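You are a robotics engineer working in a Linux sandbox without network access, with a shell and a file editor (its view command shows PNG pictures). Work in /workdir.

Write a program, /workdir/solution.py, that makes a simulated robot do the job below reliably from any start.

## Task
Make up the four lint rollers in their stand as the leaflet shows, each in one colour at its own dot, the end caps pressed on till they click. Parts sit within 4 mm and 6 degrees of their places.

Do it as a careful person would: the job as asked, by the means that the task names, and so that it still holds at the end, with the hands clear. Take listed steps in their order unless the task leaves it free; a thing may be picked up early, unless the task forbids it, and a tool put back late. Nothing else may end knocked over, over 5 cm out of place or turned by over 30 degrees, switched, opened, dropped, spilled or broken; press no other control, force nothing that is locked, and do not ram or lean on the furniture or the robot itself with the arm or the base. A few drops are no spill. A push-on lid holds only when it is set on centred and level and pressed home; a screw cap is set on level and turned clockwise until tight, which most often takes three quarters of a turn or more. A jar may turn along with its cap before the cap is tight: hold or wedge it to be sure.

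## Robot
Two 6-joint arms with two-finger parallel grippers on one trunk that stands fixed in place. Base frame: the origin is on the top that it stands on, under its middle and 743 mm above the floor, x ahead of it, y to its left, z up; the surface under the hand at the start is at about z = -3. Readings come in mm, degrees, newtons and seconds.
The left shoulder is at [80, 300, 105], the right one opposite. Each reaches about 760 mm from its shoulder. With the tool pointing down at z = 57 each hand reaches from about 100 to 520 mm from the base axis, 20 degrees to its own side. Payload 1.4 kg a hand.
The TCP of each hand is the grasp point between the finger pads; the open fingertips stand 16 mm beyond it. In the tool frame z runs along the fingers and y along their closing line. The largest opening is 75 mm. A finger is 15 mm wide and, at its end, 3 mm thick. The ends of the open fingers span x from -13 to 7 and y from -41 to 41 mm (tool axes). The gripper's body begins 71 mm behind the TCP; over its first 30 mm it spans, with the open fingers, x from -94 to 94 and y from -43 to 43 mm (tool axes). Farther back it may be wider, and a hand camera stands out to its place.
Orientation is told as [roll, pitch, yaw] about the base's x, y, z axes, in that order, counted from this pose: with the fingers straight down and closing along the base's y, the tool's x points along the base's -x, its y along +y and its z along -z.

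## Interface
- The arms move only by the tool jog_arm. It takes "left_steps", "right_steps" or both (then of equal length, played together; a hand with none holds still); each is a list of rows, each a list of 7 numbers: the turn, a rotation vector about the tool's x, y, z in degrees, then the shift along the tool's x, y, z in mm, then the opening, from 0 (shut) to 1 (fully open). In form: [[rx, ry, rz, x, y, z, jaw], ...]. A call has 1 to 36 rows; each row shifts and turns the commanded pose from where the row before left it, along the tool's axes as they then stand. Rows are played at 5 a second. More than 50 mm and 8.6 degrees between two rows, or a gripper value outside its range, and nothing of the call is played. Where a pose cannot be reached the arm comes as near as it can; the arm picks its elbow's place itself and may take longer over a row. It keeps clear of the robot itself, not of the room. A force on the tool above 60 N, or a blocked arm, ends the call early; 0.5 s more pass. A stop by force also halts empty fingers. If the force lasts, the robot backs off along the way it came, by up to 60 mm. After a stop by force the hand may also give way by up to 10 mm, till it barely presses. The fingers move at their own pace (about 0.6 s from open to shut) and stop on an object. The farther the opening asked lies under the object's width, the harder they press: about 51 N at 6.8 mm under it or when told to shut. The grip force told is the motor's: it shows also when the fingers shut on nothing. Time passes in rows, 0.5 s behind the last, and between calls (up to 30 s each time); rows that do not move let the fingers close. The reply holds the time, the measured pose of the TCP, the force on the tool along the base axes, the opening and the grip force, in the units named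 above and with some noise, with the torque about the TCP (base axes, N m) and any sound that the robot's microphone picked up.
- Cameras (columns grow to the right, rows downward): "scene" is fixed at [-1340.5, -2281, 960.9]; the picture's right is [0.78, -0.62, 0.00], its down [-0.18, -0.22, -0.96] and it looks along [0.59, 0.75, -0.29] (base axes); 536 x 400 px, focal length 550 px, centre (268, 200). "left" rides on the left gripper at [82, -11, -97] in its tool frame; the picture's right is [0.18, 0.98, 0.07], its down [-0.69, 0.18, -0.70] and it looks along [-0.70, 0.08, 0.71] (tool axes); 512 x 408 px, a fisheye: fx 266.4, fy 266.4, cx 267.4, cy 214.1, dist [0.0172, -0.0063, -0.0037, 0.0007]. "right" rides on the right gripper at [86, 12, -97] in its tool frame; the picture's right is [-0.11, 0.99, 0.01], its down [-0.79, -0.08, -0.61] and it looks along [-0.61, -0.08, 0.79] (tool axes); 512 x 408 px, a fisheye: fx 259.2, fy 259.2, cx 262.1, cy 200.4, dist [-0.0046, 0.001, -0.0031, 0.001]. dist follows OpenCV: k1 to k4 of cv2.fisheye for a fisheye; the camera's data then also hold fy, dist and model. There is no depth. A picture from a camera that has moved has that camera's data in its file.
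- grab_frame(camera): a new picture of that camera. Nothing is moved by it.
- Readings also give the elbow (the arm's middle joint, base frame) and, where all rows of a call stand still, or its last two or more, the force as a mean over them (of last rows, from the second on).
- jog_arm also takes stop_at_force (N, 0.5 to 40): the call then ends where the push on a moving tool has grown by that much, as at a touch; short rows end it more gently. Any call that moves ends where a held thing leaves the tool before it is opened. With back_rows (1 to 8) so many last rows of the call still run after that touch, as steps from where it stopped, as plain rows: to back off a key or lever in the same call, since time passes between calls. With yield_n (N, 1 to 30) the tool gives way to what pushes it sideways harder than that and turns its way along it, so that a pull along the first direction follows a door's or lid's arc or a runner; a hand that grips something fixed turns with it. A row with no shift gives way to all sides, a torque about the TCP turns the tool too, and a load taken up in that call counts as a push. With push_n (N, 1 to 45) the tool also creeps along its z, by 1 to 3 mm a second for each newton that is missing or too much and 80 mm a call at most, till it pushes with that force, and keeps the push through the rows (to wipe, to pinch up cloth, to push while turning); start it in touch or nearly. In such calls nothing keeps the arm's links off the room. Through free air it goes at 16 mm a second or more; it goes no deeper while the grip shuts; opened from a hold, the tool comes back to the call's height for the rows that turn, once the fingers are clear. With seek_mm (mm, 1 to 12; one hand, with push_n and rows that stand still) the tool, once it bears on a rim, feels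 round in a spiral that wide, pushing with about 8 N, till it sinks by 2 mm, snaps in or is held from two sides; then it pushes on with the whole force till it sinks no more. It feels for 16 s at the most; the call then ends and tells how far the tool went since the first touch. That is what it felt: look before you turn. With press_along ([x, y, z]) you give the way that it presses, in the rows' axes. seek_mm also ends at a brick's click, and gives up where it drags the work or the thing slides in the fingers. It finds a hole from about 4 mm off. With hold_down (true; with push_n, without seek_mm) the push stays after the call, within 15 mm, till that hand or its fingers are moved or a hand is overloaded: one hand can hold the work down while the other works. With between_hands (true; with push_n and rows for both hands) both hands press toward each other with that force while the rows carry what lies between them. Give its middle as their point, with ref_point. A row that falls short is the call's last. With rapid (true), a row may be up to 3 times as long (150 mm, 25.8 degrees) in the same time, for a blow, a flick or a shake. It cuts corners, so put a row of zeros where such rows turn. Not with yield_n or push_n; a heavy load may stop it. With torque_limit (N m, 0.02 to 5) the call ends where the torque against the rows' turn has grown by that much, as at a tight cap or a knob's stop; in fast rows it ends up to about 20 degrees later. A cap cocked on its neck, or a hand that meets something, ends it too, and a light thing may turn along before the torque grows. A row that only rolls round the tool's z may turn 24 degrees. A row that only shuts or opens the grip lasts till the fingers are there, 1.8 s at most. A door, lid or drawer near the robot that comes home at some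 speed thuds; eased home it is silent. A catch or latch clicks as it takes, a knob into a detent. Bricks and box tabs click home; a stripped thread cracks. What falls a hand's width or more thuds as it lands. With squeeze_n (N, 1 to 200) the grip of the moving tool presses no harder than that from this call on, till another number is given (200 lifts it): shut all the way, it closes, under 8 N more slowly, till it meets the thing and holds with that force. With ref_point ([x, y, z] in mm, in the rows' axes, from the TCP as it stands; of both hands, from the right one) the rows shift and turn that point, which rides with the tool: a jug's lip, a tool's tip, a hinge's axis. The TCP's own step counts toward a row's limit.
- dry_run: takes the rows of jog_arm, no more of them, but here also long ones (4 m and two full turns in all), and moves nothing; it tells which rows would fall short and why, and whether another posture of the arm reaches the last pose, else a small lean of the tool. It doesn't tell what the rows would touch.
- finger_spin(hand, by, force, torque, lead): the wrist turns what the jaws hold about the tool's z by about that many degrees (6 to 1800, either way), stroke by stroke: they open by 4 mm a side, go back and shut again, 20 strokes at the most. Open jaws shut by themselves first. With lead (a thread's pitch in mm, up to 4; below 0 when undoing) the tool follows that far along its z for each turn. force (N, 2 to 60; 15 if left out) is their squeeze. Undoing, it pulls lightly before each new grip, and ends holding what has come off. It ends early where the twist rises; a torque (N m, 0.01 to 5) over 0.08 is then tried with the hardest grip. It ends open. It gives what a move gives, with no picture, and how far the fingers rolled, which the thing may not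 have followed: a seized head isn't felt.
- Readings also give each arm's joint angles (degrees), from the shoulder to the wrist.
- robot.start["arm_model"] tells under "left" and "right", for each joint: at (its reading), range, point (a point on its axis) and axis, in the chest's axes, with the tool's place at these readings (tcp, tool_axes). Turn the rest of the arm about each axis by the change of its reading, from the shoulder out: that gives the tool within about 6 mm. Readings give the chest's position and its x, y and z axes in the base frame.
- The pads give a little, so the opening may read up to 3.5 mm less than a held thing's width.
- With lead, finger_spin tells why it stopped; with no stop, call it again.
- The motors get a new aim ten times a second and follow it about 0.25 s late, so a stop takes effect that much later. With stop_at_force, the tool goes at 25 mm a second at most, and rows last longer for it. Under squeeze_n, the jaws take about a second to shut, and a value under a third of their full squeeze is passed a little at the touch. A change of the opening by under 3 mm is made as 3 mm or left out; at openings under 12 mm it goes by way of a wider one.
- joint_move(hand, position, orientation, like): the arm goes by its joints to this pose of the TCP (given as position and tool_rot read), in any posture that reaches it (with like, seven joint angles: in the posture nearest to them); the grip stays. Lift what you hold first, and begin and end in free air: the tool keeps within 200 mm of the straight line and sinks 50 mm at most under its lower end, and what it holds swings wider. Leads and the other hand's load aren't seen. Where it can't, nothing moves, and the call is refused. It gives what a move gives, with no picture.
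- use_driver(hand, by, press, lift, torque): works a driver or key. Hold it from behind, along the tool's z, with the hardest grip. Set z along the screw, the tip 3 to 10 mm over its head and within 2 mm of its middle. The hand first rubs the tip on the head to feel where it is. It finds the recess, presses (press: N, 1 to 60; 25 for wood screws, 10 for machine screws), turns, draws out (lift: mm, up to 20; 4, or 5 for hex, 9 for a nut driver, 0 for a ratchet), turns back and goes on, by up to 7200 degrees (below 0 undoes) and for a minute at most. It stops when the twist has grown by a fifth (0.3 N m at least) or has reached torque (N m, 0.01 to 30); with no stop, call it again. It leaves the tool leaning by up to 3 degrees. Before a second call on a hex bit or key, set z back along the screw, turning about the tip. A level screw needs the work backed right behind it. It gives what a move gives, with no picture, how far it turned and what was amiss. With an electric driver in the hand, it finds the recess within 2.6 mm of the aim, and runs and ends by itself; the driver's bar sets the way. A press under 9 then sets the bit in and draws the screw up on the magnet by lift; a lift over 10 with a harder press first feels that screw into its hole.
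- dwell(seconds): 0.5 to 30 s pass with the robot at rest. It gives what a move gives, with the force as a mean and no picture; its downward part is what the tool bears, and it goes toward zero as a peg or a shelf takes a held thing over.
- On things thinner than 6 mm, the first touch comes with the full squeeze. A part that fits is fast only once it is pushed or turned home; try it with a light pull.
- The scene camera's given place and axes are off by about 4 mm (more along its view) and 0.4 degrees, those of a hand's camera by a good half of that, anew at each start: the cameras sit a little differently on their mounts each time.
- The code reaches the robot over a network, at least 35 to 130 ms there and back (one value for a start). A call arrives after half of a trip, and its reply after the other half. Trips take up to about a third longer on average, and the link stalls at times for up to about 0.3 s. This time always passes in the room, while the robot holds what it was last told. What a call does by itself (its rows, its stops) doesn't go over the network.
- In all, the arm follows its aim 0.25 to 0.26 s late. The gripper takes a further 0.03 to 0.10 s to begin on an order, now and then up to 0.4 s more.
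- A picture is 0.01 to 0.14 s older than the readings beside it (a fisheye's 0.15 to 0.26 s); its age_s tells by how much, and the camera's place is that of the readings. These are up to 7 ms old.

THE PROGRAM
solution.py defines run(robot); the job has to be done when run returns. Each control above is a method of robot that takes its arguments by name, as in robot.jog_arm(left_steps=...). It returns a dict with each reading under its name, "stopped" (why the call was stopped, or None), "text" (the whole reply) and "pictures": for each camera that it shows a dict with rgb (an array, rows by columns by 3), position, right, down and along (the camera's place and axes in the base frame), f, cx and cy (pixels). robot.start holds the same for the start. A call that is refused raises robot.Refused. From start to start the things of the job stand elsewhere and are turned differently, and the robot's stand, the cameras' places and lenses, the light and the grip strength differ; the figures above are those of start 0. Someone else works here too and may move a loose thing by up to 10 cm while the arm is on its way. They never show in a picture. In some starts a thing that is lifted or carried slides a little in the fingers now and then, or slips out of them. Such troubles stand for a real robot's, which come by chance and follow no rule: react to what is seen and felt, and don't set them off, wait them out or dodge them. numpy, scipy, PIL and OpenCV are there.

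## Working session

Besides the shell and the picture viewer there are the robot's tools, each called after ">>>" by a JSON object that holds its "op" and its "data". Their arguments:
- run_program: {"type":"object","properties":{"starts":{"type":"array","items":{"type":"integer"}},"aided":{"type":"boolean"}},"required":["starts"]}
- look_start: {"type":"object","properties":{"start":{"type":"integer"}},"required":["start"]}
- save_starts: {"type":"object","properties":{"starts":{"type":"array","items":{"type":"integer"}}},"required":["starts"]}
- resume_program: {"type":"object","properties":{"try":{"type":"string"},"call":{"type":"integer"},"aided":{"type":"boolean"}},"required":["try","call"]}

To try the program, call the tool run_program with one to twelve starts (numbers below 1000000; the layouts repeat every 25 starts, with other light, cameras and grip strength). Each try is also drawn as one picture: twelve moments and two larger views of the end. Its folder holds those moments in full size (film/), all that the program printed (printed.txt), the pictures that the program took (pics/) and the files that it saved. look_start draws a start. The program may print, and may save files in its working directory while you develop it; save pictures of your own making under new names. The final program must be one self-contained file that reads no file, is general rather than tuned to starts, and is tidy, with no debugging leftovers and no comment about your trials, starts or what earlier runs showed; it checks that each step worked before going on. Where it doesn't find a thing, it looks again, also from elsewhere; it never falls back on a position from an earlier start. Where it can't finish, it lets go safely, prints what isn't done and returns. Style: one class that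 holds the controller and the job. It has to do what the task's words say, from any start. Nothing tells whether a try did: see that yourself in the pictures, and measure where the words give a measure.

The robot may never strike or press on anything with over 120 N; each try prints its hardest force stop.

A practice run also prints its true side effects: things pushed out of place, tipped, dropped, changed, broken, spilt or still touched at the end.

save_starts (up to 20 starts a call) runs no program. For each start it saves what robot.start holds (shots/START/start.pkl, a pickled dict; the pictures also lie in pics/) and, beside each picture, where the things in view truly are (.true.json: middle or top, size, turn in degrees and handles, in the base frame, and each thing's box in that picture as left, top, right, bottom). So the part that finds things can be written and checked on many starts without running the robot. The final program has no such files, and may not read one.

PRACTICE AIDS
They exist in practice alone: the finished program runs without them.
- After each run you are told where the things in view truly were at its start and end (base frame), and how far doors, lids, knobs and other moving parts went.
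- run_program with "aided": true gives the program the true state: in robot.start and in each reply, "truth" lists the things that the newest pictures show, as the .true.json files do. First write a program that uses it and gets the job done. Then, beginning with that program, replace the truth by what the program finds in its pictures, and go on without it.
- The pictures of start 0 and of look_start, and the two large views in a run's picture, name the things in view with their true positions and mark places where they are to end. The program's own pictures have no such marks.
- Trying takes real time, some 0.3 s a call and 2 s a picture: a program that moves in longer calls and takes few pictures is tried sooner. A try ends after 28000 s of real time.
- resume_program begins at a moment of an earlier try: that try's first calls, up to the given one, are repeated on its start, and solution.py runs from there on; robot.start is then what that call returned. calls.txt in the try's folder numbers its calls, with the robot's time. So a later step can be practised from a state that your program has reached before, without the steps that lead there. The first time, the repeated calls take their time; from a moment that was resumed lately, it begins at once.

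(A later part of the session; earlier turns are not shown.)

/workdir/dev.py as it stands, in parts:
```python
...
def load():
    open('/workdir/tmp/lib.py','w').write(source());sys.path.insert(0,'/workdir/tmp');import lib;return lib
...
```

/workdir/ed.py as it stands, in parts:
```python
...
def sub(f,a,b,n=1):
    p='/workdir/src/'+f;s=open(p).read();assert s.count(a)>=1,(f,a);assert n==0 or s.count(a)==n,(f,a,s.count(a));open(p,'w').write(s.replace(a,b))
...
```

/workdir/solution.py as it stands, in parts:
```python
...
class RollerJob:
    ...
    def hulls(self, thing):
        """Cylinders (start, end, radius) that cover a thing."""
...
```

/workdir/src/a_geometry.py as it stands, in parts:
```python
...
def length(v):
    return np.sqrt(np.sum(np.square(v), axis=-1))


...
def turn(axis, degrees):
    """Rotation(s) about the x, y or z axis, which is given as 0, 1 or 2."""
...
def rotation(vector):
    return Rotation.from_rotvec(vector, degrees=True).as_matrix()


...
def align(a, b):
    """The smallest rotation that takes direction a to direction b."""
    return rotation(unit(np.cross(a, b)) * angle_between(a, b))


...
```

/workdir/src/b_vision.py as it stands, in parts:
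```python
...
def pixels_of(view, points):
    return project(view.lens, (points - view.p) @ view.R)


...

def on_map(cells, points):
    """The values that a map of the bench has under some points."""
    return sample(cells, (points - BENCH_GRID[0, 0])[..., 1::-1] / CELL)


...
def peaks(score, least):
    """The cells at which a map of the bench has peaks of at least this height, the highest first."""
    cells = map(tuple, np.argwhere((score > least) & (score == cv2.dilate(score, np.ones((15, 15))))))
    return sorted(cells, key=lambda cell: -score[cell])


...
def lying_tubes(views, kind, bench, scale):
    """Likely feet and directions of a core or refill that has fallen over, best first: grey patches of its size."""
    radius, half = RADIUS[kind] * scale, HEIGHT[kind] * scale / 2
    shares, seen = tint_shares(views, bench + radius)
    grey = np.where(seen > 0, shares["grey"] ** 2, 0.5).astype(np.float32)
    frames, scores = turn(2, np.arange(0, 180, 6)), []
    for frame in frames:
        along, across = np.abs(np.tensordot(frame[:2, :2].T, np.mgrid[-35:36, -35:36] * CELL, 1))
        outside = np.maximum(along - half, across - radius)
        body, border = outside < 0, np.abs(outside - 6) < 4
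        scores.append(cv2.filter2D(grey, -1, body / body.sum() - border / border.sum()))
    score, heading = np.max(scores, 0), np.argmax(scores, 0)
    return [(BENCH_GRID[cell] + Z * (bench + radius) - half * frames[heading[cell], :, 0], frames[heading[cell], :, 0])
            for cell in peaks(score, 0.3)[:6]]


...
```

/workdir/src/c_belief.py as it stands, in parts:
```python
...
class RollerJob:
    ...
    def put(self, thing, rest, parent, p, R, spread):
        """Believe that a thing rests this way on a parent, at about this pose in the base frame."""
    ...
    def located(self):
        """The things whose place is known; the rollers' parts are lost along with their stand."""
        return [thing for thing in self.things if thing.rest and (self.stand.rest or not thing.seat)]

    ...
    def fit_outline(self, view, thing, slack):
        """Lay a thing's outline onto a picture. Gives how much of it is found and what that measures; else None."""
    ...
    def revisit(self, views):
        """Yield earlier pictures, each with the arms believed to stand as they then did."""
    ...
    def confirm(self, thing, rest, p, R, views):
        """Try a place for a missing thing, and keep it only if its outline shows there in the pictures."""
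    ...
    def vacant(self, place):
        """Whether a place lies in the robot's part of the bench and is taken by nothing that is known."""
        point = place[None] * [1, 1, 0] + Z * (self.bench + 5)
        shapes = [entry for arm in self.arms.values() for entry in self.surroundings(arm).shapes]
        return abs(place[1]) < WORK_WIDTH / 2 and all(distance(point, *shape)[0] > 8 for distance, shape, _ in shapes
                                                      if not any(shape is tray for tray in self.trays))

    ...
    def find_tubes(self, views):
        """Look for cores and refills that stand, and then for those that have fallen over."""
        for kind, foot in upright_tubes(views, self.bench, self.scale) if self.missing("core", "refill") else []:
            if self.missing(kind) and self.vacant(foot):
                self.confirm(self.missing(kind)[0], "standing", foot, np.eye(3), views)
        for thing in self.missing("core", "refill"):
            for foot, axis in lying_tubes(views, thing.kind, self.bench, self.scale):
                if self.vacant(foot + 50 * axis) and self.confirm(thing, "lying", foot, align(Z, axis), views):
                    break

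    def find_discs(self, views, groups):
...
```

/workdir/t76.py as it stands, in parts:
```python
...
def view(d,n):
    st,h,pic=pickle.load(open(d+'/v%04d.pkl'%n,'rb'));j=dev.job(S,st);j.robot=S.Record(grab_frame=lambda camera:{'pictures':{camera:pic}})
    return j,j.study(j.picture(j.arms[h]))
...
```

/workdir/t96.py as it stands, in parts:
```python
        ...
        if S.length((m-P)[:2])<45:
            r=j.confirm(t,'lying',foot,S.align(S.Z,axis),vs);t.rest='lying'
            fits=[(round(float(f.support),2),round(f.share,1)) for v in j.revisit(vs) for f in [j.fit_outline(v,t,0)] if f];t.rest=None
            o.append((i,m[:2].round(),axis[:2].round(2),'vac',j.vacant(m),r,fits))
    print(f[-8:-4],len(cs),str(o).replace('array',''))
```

View /workdir/tmp/a.png

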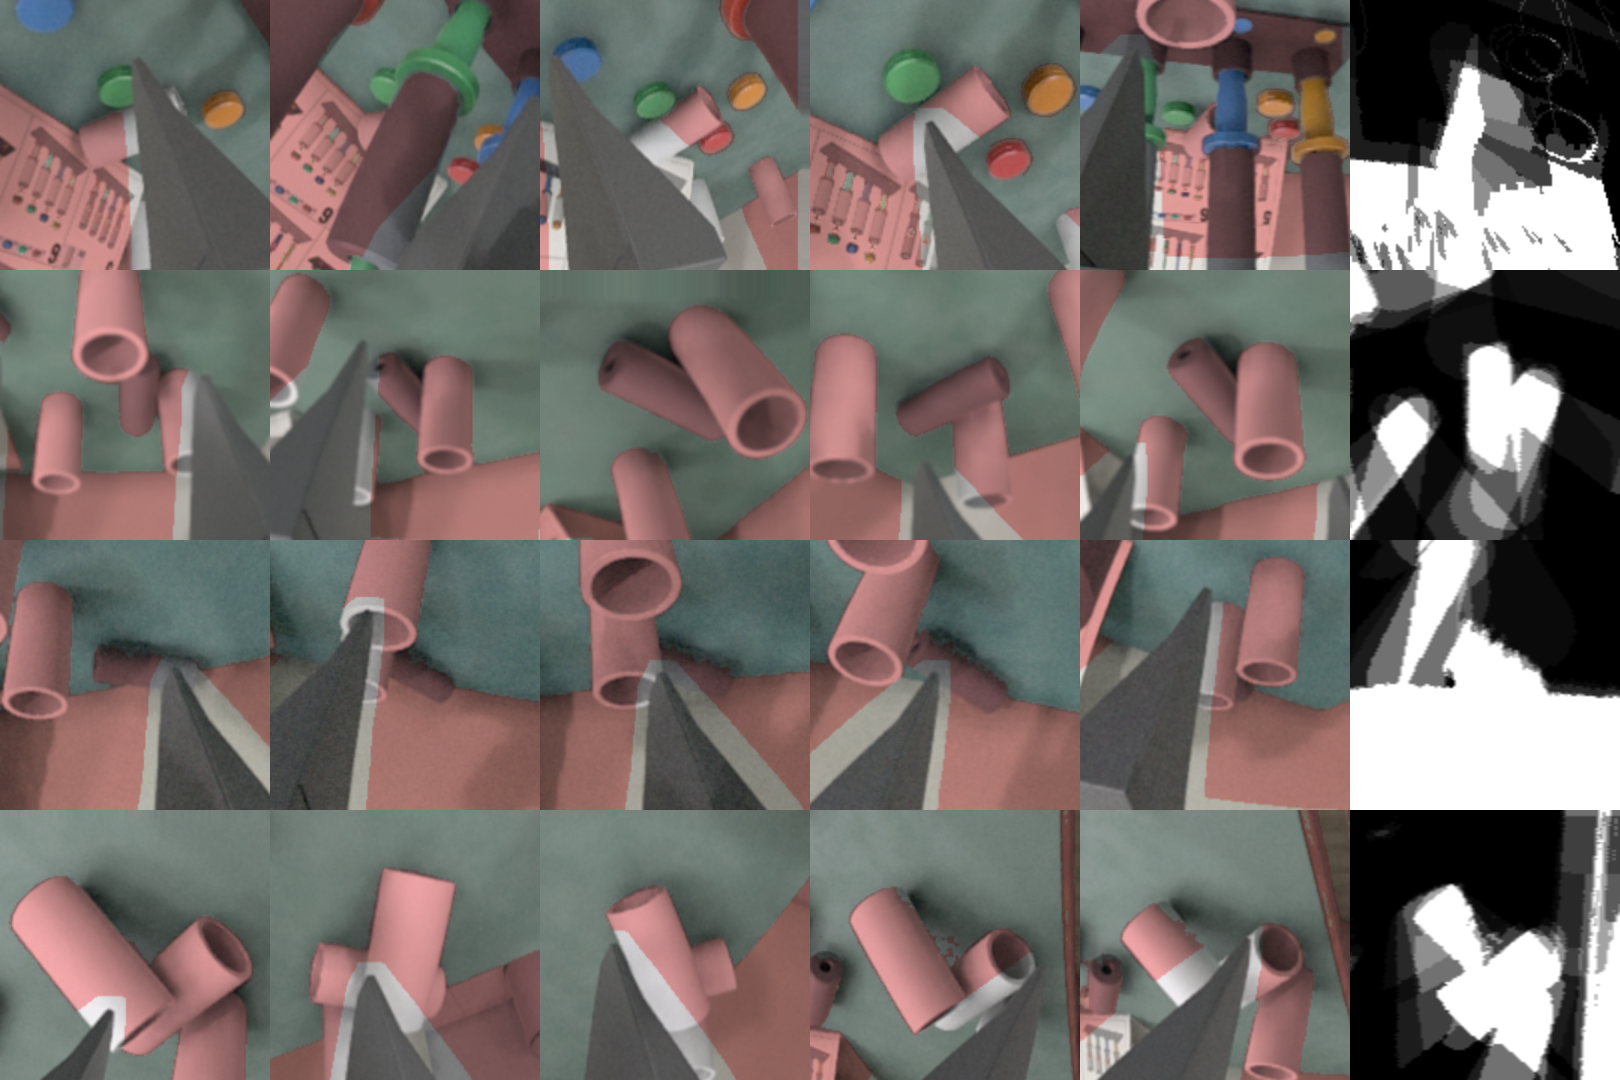

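```bash
cd /workdir && export OMP_NUM_THREADS=1; cp solution.py tmp/old_solution.py; sed -n 1,5p dev.py; grep -n -A8 'def job\|def load\|def upgrade' dev.py base.py | head -50; cat > e1.py <<'EOF'
from ed import *
sub('b_vision.py','''def on_map(cells, points):''','''def without(view, cylinders, boxes=()):
    """A picture in which some cylinders (start, end, radius) and the fronts of some boxes count as not seen."""
    room = view.room.copy()
    for start, end, radius in cylinders:
        rims = np.linspace(start, end, 3)[:, None] + align(Z, end - start) @ turn(2, np.arange(0, 360, 30)) @ X * radius
        cv2.fillConvexPoly(room, cv2.convexHull(pixels_of(view, rims.reshape(-1, 3)).astype(np.int32)), 0)
    for centre, R, half in boxes:
        corners = centre + half * [[-1, -1, -1], [-1, 1, -1], [-1, 1, 1], [-1, -1, 1]] @ R.T
        border = np.linspace(corners, np.roll(corners, -1, 0), 30, axis=1).reshape(-1, 3)
        cv2.fillPoly(room, [pixels_of(view, border).astype(np.int32)], 0)
    return Record(**vars(view) | {"room": cv2.erode(room, np.ones((3, 3)))})


def on_map(cells, points):''')
sub('b_vision.py','for cell in peaks(score, 0.3)[:6]]','for cell in peaks(score, 0.3)]')
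sub('c_belief.py','''            for foot, axis in lying_tubes(views, thing.kind, self.bench, self.scale):
                if self.vacant(foot + 50 * axis) and self.confirm(thing, "lying", foot, align(Z, axis), views):
                    break
''','''            for foot, axis in self.lying_candidates(views, thing):
                if self.confirm(thing, "lying", *self.home_in(thing, foot, align(Z, axis), views), views):
                    break

    def lying_candidates(self, views, thing):
        known = [hull for other in self.located() for hull in self.hulls(other)]
        rest = [without(view, known, self.boxes) for view in self.revisit(views)]
        return [(foot, axis) for foot, axis in lying_tubes(rest, thing.kind, self.bench, self.scale)[:20]
                if self.vacant(foot + 50 * axis)][:3]

    def home_in(self, thing, p, R, views):
        """Of the poses near a guess that single pictures suggest for a lying part, the one that fits them all best."""
        def fits(pose, spread):
            self.put(thing, "lying", None, *pose, spread)
            return list(filter(None, [self.fit_outline(view, thing, 0) for view in self.revisit(nearest)]))

        nearest, poses = sorted(views, key=lambda view: length(view.p - p))[:5], [(p, R)]
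        for fit in fits((p, R), [8, 8, 4, 5, 5, 7]):
            H, miss, noise = fit.measurement
            step = self.covariance[thing.slot:][:6] @ H.T @ np.linalg.solve(H @ self.covariance @ H.T + noise, miss)
            poses += [(p + step[:3], rotation(step[3:]) @ R)] * (fit.support > 0.55 and fit.share > 0.3)
        return max(poses, key=lambda pose: sum(fit.support * fit.share for fit in fits(pose, np.ones(6))))
''')
EOF
python e1.py; python build.py w_dev.py; grep -n -A8 'def align' src/a_geometry.py; python --version
```

```text
import glob,pickle,time,sys,numpy as np,cv2,types
np.set_printoptions(precision=2,suppress=True,linewidth=200)
def source(): return ''.join(open(f).read() for f in sorted(glob.glob('/workdir/src/[a-y]_*.py')))
def load():
    open('/workdir/tmp/lib.py','w').write(source());sys.path.insert(0,'/workdir/tmp');import lib;return lib
dev.py:4:def load():
dev.py-5-    open('/workdir/tmp/lib.py','w').write(source());sys.path.insert(0,'/workdir/tmp');import lib;return lib
dev.py-6-def overlay(S,job,view,k=2,gam=0.7):
dev.py-7-    im=cv2.resize((255*(np.clip(view.image[...,::-1],0,255)/255)**gam).astype(np.uint8),None,fx=k,fy=k,interpolation=cv2.INTER_CUBIC)
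dev.py-8-    for t in job.located():
dev.py-9-        e=job.expected_edges(view,t,np.zeros(7))
dev.py-10-        col={True:(0,255,255),False:(255,0,255),None:(255,255,255)}[getattr(view,'seen',{}).get(t.slot,True)]
dev.py-11-        for u in e.pixels:
dev.py-12-            x,y=np.round((u+0.5)*k-0.5).astype(int);im[y:y+1+(k>2),x:x+1+(k>2)]=col
--
dev.py:23:def upgrade(st):
dev.py-24-    st.setdefault('foreign',np.zeros((9,9),np.float32))
dev.py-25-    arms=list(st['arms'].values())
dev.py-26-    if len(arms[0].errors)==30:
dev.py-27-        c=st['covariance']
dev.py-28-        for k in (60,30): c=np.insert(np.insert(c,[k]*6,0,0),[k]*6,0,1)
dev.py-29-        st['covariance']=c;arms[1].slot=36
dev.py-30-        for a in arms: a.errors=np.r_[a.errors,np.zeros(6)]
dev.py-31-        for t in st['things']: t.slot+=12
--
dev.py:42:def job(S,st):
dev.py-43-    j=S.RollerJob.__new__(S.RollerJob);vars(j).update(upgrade(pickle.load(open(st,'rb')) if isinstance(st,str) else st));return j
59:def align(a, b):
60-    """The smallest rotation that takes direction a to direction b."""
61-    return rotation(unit(np.cross(a, b)) * angle_between(a, b))
62-
63-
64-def frames_about(axis, toward, step):
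65-    """Rotations whose z is the axis, this many degrees apart; the first one's x leans toward a direction."""
66-    across = unit(np.cross(axis, toward))
67-    return np.column_stack([np.cross(across, axis), across, axis]) @ turn(2, np.arange(0, 360, step))
Python 3.13.15
```

```bash
cd /workdir && export OMP_NUM_THREADS=1; sed -i "s/r=j.confirm(t,'lying',foot,S.align(S.Z,axis),vs);t.rest='lying'/r=j.confirm(t,'lying',*j.home_in(t,foot,S.align(S.Z,axis),vs),vs);t.rest='lying';m=j.middle(t);axis=t.R[:,2]/; s/m\[:2\].round(),axis\[:2\].round(2)/m.round(),axis.round(2)/" t96.py
timeout 280 python t96.py 032_33 872 refill 14 478 -96 & timeout 280 python t96.py 032_35 884 core 14 536 207 > tmp/o2; wait; cat tmp/o2;  timeout 250 python t96.py 032_29 854 core 10 702 193 & timeout 250 python t96.py 032_26 1020 refill 10 322 331 > tmp/o2; wait; cat tmp/o2
```

```text
0872 3 []
0878 3 []
0884 3 [(0, ([535., 211.,   8.]), ([ 1.  , -0.02,  0.01]), 'vac', True, False, [(0.77, 0.7)])]
0854 3 [(0, ([696., 201.,  18.]), ([0.5 , 0.87, 0.07]), 'vac', True, False, [(0.64, 0.9)])]
0857 3 [(0, ([690., 206.,  19.]), ([0.59, 0.81, 0.  ]), 'vac', True, False, [(0.65, 0.8), (0.85, 0.4)])]
0860 3 [(0, ([697., 206.,  18.]), ([ 0.63,  0.78, -0.03]), 'vac', True, False, [(0.55, 0.8), (0.81, 0.4), (0.6, 0.4)])]
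1020 3 [(0, ([362., 348.,  22.]), ([-0.59,  0.81, -0.02]), 'vac', True, False, [(0.81, 0.9)])]Traceback (most recent call last):
  File "/workdir/t96.py", line 16, in <module>
    r=j.confirm(t,'lying',*j.home_in(t,foot,S.align(S.Z,axis),vs),vs);t.rest='lying';m=j.middle(t);axis=t.R[:,2]
                           ~~~~~~~~~^^^^^^^^^^^^^^^^^^^^^^^^^^^^^
  File "/workdir/tmp/lib.py", line 1216, in home_in
    poses += [(p + step[:3], rotation(step[3:]) @ R)] * (fit.support > 0.55 and fit.share > 0.3)
             ~~~~~~~~~~~~~~~~~~~~~~~~~~~~~~~~~~~~~~~~~^~~~~~~~~~~~~~~~~~~~~~~~~~~~~~~~~~~~~~~~~~
TypeError: can't multiply sequence by non-int of type 'numpy.bool'
Traceback (most recent call last):
  File "/workdir/t96.py", line 16, in <module>
    r=j.confirm(t,'lying',*j.home_in(t,foot,S.align(S.Z,axis),vs),vs);t.rest='lying';m=j.middle(t);axis=t.R[:,2]
                           ~~~~~~~~~^^^^^^^^^^^^^^^^^^^^^^^^^^^^^
  File "/workdir/tmp/lib.py", line 1216, in home_in
    poses += [(p + step[:3], rotation(step[3:]) @ R)] * (fit.support > 0.55 and fit.share > 0.3)
             ~~~~~~~~~~~~~~~~~~~~~~~~~~~~~~~~~~~~~~~~~^~~~~~~~~~~~~~~~~~~~~~~~~~~~~~~~~~~~~~~~~~
TypeError: can't multiply sequence by non-int of type 'numpy.bool'
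Traceback (most recent call last):
  File "/workdir/t96.py", line 16, in <module>
    r=j.confirm(t,'lying',*j.home_in(t,foot,S.align(S.Z,axis),vs),vs);t.rest='lying';m=j.middle(t);axis=t.R[:,2]
                           ~~~~~~~~~^^^^^^^^^^^^^^^^^^^^^^^^^^^^^
  File "/workdir/tmp/lib.py", line 1216, in home_in
    poses += [(p + step[:3], rotation(step[3:]) @ R)] * (fit.support > 0.55 and fit.share > 0.3)
             ~~~~~~~~~~~~~~~~~~~~~~~~~~~~~~~~~~~~~~~~~^~~~~~~~~~~~~~~~~~~~~~~~~~~~~~~~~~~~~~~~~~
TypeError: can't multiply sequence by non-int of type 'numpy.bool'
Traceback (most recent call last):
  File "/workdir/t96.py", line 16, in <module>
    r=j.confirm(t,'lying',*j.home_in(t,foot,S.align(S.Z,axis),vs),vs);t.rest='lying';m=j.middle(t);axis=t.R[:,2]
                           ~~~~~~~~~^^^^^^^^^^^^^^^^^^^^^^^^^^^^^
  File "/workdir/tmp/lib.py", line 1216, in home_in
    poses += [(p + step[:3], rotation(step[3:]) @ R)] * (fit.support > 0.55 and fit.share > 0.3)
             ~~~~~~~~~~~~~~~~~~~~~~~~~~~~~~~~~~~~~~~~~^~~~~~~~~~~~~~~~~~~~~~~~~~~~~~~~~~~~~~~~~~
TypeError: can't multiply sequence by non-int of type 'numpy.bool'
```

```bash
cd /workdir && export OMP_NUM_THREADS=1; cat > e1.py <<'EOF'
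from ed import *
sub('c_belief.py','''            poses += [(p + step[:3], rotation(step[3:]) @ R)] * (fit.support > 0.55 and fit.share > 0.3)
''','''            if fit.support > 0.55 and fit.share > 0.3:
                poses.append((p + step[:3], rotation(step[3:]) @ R))
''')
EOF
python e1.py; sed -i "s#open('/workdir/tmp/lib.py','w').write(source());#(open('/workdir/tmp/lib.py').read()==source()) or open('/workdir/tmp/lib.py','w').write(source());#" dev.py; python -c "import dev;dev.load()"
sed -i 's/print(f\[-8:-4\],len(cs),/print(f[-8:-4],[(c[0]+48*c[1])[:2].round() for c in cs].__str__().replace("array",""),/' t96.py
timeout 280 python t96.py 032_33 872 refill 14 478 -96 & timeout 280 python t96.py 032_35 884 core 14 536 207 > tmp/o2; wait; cat tmp/o2;  timeout 250 python t96.py 032_29 854 core 10 702 193 & timeout 250 python t96.py 032_26 1020 refill 10 322 331 > tmp/o2; wait; cat tmp/o2
```

```text
0872 [([358., 346.]), ([376., 344.]), ([374., 322.])] []
0878 [([ -70., -126.]), ([276., 344.]), ([-72., 160.])] []
0883 [([ -70., -126.]), ([445., -92.]), ([ 460., -114.])] [(1, ([446., -90.,  19.]), ([0.41, 0.91, 0.  ]), 'vac', True, False, [(0.33, 0.9)]), (2, ([ 467., -112.,   24.]), ([-0.97,  0.25,  0.  ]), 'vac', True, False, [(0.83, 0.3), (1.0, 0.2), (0.77, 0.6)])]
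0886 [([ -70., -126.]), ([ 466., -111.]), ([ 441., -106.])] [(1, ([ 468., -104.,   21.]), ([-0.93,  0.35, -0.11]), 'vac', True, True, [(0.77, 0.3), (1.0, 0.2), (0.75, 0.6), (0.86, 0.9)]), (2, ([ 442., -104.,   19.]), ([0.41, 0.91, 0.  ]), 'vac', True, False, [(0.19, 0.3), (0.25, 1.0), (0.23, 0.8)])]
0890 [([ -70., -126.]), ([ 439., -110.]), ([ 466., -109.])] [(1, ([ 440., -108.,   19.]), ([0.41, 0.91, 0.  ]), 'vac', True, False, [(0.0, 0.1), (0.11, 0.3), (0.3, 1.0), (0.23, 0.8), (0.1, 0.7)]), (2, ([ 469., -108.,   22.]), ([-0.97,  0.25,  0.  ]), 'vac', True, True, [(0.86, 0.3), (1.0, 0.2), (0.8, 0.6), (0.86, 0.9), (0.77, 0.5)])]
0895 [([ -70., -126.]), ([ 466., -109.]), ([ 161., -402.])] [(1, ([ 467., -104.,   22.]), ([-0.97,  0.23,  0.03]), 'vac', True, True, [(1.0, 0.2), (0.77, 0.7), (0.86, 0.9), (0.78, 0.5), (0.97, 0.3)])]
0900 [([ 466., -109.]), ([ 161., -402.]), ([ 162., -365.])] [(0, ([ 472., -103.,   18.]), ([-0.97,  0.26, -0.01]), 'vac', True, True, [(0.83, 0.7), (0.83, 0.9), (0.81, 0.5), (0.97, 0.3), (0.76, 0.5)])]
0904 [([ 466., -109.]), ([ 58., 186.]), ([ 161., -402.])] [(0, ([ 472., -103.,   18.]), ([-0.97,  0.26, -0.01]), 'vac', True, False, [(0.83, 0.9), (0.81, 0.5), (0.97, 0.3), (0.77, 0.5)])]
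0907 [([ 436., -101.]), ([ 58., 186.]), ([ 161., -402.])] [(0, ([ 445., -104.,   29.]), ([-0.98,  0.21,  0.05]), 'vac', True, False, [(0.84, 0.5), (0.67, 0.2), (0.62, 0.4)])]
0910 [([454., -84.]), ([ 58., 186.]), ([ 432., -104.])] [(0, ([ 476., -108.,   15.]), ([-0.97,  0.23, -0.01]), 'vac', True, True, [(0.94, 0.3), (0.72, 0.6), (0.69, 0.2), (0.82, 1.0)])]
0913 [([456., -89.]), ([ 58., 186.]), ([ 32., 186.])] [(0, ([ 476., -108.,   15.]), ([-0.97,  0.23, -0.01]), 'vac', True, True, [(0.72, 0.6), (0.8, 1.0), (0.92, 0.7)])]
0916 [([456., -89.]), ([ 52., 190.]), ([-34., 252.])] [(0, ([ 475., -108.,   16.]), ([-0.97,  0.23, -0.01]), 'vac', True, True, [(0.73, 0.2), (0.8, 1.0), (0.92, 0.7)])]
0920 [([456., -89.]), ([-72., 162.])] [(0, ([ 473., -101.,   20.]), ([-0.98,  0.19, -0.05]), 'vac', True, True, [(0.69, 0.2), (0.73, 1.0), (0.93, 0.7)])]
0923 [([460., -89.]), ([-72., 162.]), ([-42., 176.])] [(0, ([ 476., -109.,   15.]), ([-0.97,  0.23, -0.01]), 'vac', True, True, [(0.81, 1.0), (0.92, 0.7), (0.84, 0.6)])]
0884 [([552., 210.]), ([276., 412.]), ([298., 412.])] [(0, ([535., 211.,   8.]), ([ 1.  , -0.02,  0.01]), 'vac', True, False, [(0.77, 0.7)])]
0887 [([552., 210.]), ([278., 412.])] [(0, ([536., 211.,   8.]), ([ 1.  , -0.02,  0.01]), 'vac', True, True, [(0.78, 0.7), (0.69, 0.6)])]
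0890 [([528., 210.]), ([550., 210.]), ([ -66., -306.])] [(0, ([532., 211.,  10.]), ([ 1.  , -0.02,  0.01]), 'vac', True, True, [(0.78, 0.7), (0.72, 0.6), (0.64, 0.8)]), (1, ([535., 211.,  10.]), ([ 1.  , -0.03, -0.02]), 'vac', True, True, [(0.78, 0.7), (0.7, 0.6), (0.64, 0.8)])]
0893 [([528., 210.]), ([ -66., -306.]), ([  72., -176.])] [(0, ([531., 213.,  11.]), ([ 1.  , -0.03,  0.04]), 'vac', True, True, [(0.76, 0.7), (0.7, 0.6), (0.65, 0.8), (0.64, 1.0)])]
0896 [([528., 210.]), ([ -66., -306.]), ([  72., -176.])] [(0, ([531., 211.,  10.]), ([ 1.  , -0.02,  0.01]), 'vac', True, True, [(0.78, 0.7), (0.72, 0.6), (0.52, 0.8), (0.65, 1.0), (0.62, 0.8)])]
0899 [([526., 210.]), ([ -66., -306.]), ([  72., -176.])] [(0, ([532., 213.,  11.]), ([ 1.  , -0.03,  0.04]), 'vac', True, False, [(0.71, 0.6), (0.65, 0.8), (0.63, 1.0), (0.61, 0.8), (0.71, 0.5)])]
0903 [([528., 210.]), ([ -66., -306.]), ([246., 402.])] [(0, ([531., 213.,  11.]), ([ 1.  , -0.03,  0.04]), 'vac', True, False, [(0.6, 0.8), (0.62, 1.0), (0.61, 0.8), (0.71, 0.5)])]
0907 [([528., 210.]), ([246., 402.]), ([444.,  56.])] [(0, ([530., 211.,  12.]), ([ 1.  , -0.01,  0.01]), 'vac', True, False, [(0.62, 1.0), (0.62, 0.8), (0.74, 0.5), (0.76, 0.5)])]
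0910 [([526., 212.]), ([550., 212.]), ([160., 410.])] [(0, ([530., 212.,  13.]), ([ 1.  , -0.02, -0.01]), 'vac', True, True, [(0.64, 0.8), (0.71, 0.5), (0.78, 0.5), (0.81, 0.5)]), (1, ([534., 213.,  10.]), ([ 1.  , -0.02,  0.02]), 'vac', True, True, [(0.61, 0.8), (0.72, 0.5), (0.79, 0.5), (0.84, 0.5)])]
0913 [([-70., 276.]), ([538., 212.]), ([ 56., 188.])] [(1, ([531., 212.,  11.]), ([ 1.  , -0.02,  0.01]), 'vac', True, True, [(0.7, 0.5), (0.78, 0.5), (0.81, 0.5), (0.71, 0.6)])]
0916 [([-70., 276.]), ([522., 210.]), ([552., 210.])] [(1, ([530., 212.,  13.]), ([ 1.  , -0.01, -0.  ]), 'vac', True, True, [(0.79, 0.5), (0.8, 0.5), (0.67, 0.6), (0.66, 0.7)]), (2, ([535., 213.,  10.]), ([ 1.  , -0.02,  0.01]), 'vac', True, True, [(0.77, 0.6), (0.84, 0.6), (0.64, 0.6), (0.64, 0.7)])]
0919 [([-70., 276.]), ([526., 212.]), ([550., 210.])] [(1, ([530., 212.,  13.]), ([ 1.  , -0.02, -0.01]), 'vac', True, True, [(0.79, 0.5), (0.81, 0.5), (0.69, 0.6), (0.66, 0.7), (0.62, 0.7)]), (2, ([534., 213.,  10.]), ([ 1.  , -0.02,  0.02]), 'vac', True, False, [(0.78, 0.5), (0.8, 0.5), (0.58, 0.6), (0.64, 0.7), (0.57, 0.7)])]
0922 [([-70., 276.]), ([530., 210.]), ([  74., -160.])] [(1, ([530., 210.,  13.]), ([1., 0., 0.]), 'vac', True, True, [(0.76, 0.5), (0.67, 0.6), (0.65, 0.7), (0.58, 0.7), (0.64, 0.7)])]
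0925 [([-70., 300.]), ([568., 212.]), ([526., 208.])] [(1, ([590., 226.,   8.]), ([0.78, 0.63, 0.02]), 'vac', True, False, [(0.28, 1.0), (0.43, 0.1), (0.47, 0.6), (0.49, 0.6)]), (2, ([526., 208.,  13.]), ([-0.99,  0.1 ,  0.  ]), 'vac', True, True, [(0.73, 0.6), (0.6, 0.6), (0.7, 0.6), (0.61, 0.6)])]
0854 [([688., 208.]), ([524., 424.]), ([670., 418.])] [(0, ([696., 201.,  18.]), ([0.5 , 0.87, 0.07]), 'vac', True, False, [(0.64, 0.9)])]
0857 [([690., 206.]), ([332., 422.]), ([670., 418.])] [(0, ([690., 206.,  19.]), ([0.59, 0.81, 0.  ]), 'vac', True, False, [(0.65, 0.8), (0.85, 0.4)])]
0860 [([690., 204.]), ([332., 422.]), ([420., 418.])] [(0, ([697., 206.,  18.]), ([ 0.63,  0.78, -0.03]), 'vac', True, False, [(0.55, 0.8), (0.81, 0.4), (0.6, 0.4)])]
0863 [([692., 204.]), ([334., 422.]), ([698., 170.])] [(0, ([698., 206.,  17.]), ([ 0.63,  0.78, -0.03]), 'vac', True, False, [(0.57, 0.9), (0.81, 0.4), (0.56, 0.4), (0.61, 0.8)]), (2, ([698., 170.,  19.]), ([-0.91,  0.41,  0.  ]), 'vac', True, False, [(0.24, 1.0), (0.36, 0.6), (0.24, 0.4), (0.34, 0.6)])]
0866 [([692., 204.]), ([218., 418.]), ([698., 170.])] [(0, ([698., 206.,  17.]), ([ 0.63,  0.78, -0.03]), 'vac', True, False, [(0.58, 0.9), (0.81, 0.4), (0.56, 0.4), (0.61, 0.8)]), (2, ([698., 170.,  19.]), ([-0.91,  0.41,  0.  ]), 'vac', True, False, [(0.22, 1.0), (0.64, 0.3), (0.3, 0.4), (0.31, 0.6)])]
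0869 [([690., 202.]), ([218., 418.]), ([670., 408.])] [(0, ([696., 206.,  18.]), ([ 0.64,  0.77, -0.04]), 'vac', True, False, [(0.81, 0.4), (0.67, 0.4), (0.59, 0.8), (0.58, 0.7)])]
0872 [([690., 202.]), ([670., 408.]), ([192., 450.])] [(0, ([696., 206.,  18.]), ([ 0.64,  0.77, -0.04]), 'vac', True, True, [(0.67, 0.4), (0.6, 0.8), (0.59, 0.7), (0.86, 0.6)])]
0876 [([690., 202.]), ([670., 408.]), ([-60., 192.])] [(0, ([697., 205.,  19.]), ([ 0.62,  0.78, -0.01]), 'vac', True, False, [(0.63, 0.9), (0.57, 0.7), (0.88, 0.5)])]
0879 [([690., 204.]), ([670., 408.]), ([-60., 192.])] [(0, ([696., 205.,  19.]), ([ 0.64,  0.77, -0.01]), 'vac', True, True, [(0.64, 0.6), (0.89, 0.5)])]
0882 [([690., 204.]), ([670., 408.]), ([214., 430.])] [(0, ([696., 205.,  19.]), ([ 0.64,  0.77, -0.01]), 'vac', True, True, [(0.67, 0.6), (0.89, 0.5)])]
1020 [([357., 355.]), ([308., 454.]), ([366., 450.])] [(0, ([362., 348.,  22.]), ([-0.59,  0.81, -0.02]), 'vac', True, False, [(0.81, 0.9)])]
1023 [([354., 350.]), ([352., 313.]), ([157., 432.])] [(0, ([361., 347.,  26.]), ([-0.59,  0.81, -0.01]), 'vac', True, True, [(0.82, 0.9), (0.73, 0.8)]), (1, ([356., 314.,  25.]), ([0.98, 0.21, 0.  ]), 'vac', True, False, [(0.33, 0.7), (0.22, 0.5)])]
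1027 [([352., 313.]), ([362., 338.]), ([389., 333.])] [(0, ([356., 314.,  25.]), ([0.98, 0.21, 0.  ]), 'vac', True, False, [(0.31, 0.7), (0.23, 0.5)]), (1, ([363., 349.,  23.]), ([-0.56,  0.83, -0.03]), 'vac', True, True, [(0.82, 0.9), (0.72, 0.7), (0.81, 0.5)])]
1030 [([367., 343.]), ([350., 311.]), ([155., 436.])] [(1, ([335., 325.,  57.]), ([0.71, 0.56, 0.44]), 'vac', True, False, [(0.4, 0.8), (0.54, 0.2), (0.5, 0.3), (0.86, 0.3)])]
1033 [([367., 343.]), ([352., 311.]), ([134., 457.])] [(1, ([331., 321.,  56.]), ([0.69, 0.55, 0.47]), 'vac', True, False, [(0.61, 0.8), (0.57, 0.2), (0.44, 0.2), (0.9, 0.3), (0.29, 0.4)])]
1036 [([340., 307.]), ([355., 334.]), ([352., 386.])] [(0, ([326., 319.,  53.]), ([0.73, 0.53, 0.43]), 'vac', True, True, [(0.62, 0.2), (0.54, 0.2), (0.85, 0.6), (0.5, 0.3), (0.36, 0.4)]), (1, ([360., 347.,  26.]), ([-0.64,  0.77,  0.03]), 'vac', True, True, [(0.75, 0.8), (0.88, 0.7), (0.65, 0.6), (0.92, 0.6), (0.84, 0.4)])]
1040 [([350., 309.]), ([378., 316.]), ([604., 442.])] [(0, ([333., 322.,  56.]), ([0.72, 0.53, 0.45]), 'vac', True, False, [(0.55, 0.3), (0.82, 0.3), (0.32, 0.4), (0.4, 0.4), (0.42, 0.6)])]
1043 [([348., 311.]), ([353., 356.]), ([604., 440.])] [(0, ([331., 324.,  58.]), ([0.71, 0.54, 0.46]), 'vac', True, False, [(0.84, 0.3), (0.31, 0.4), (0.34, 0.4), (0.44, 0.6), (0.82, 0.5)]), (1, ([367., 345.,  20.]), ([-0.6 ,  0.8 , -0.04]), 'vac', True, True, [(0.63, 0.6), (0.95, 0.6), (0.83, 0.4), (0.53, 1.0), (0.77, 0.9)])]
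1046 [([346., 311.]), ([355., 355.]), ([351., 378.])] [(0, ([328., 322.,  56.]), ([0.71, 0.54, 0.45]), 'vac', True, False, [(0.38, 0.4), (0.39, 0.4), (0.4, 0.6), (0.84, 0.5), (0.48, 0.7)]), (1, ([363., 348.,  23.]), ([-0.59,  0.81, -0.02]), 'vac', True, True, [(0.91, 0.6), (0.83, 0.5), (0.55, 1.0), (0.78, 0.9), (0.78, 0.9)])]
1050 [([351., 378.]), ([346., 311.]), ([355., 355.])] [(1, ([327., 322.,  56.]), ([0.71, 0.54, 0.46]), 'vac', True, False, [(0.37, 0.4), (0.48, 0.6), (0.82, 0.5), (0.53, 0.7), (0.49, 0.5)]), (2, ([363., 348.,  23.]), ([-0.59,  0.81, -0.02]), 'vac', True, True, [(0.83, 0.5), (0.55, 1.0), (0.78, 0.9), (0.78, 0.9), (0.46, 1.0)])]
```

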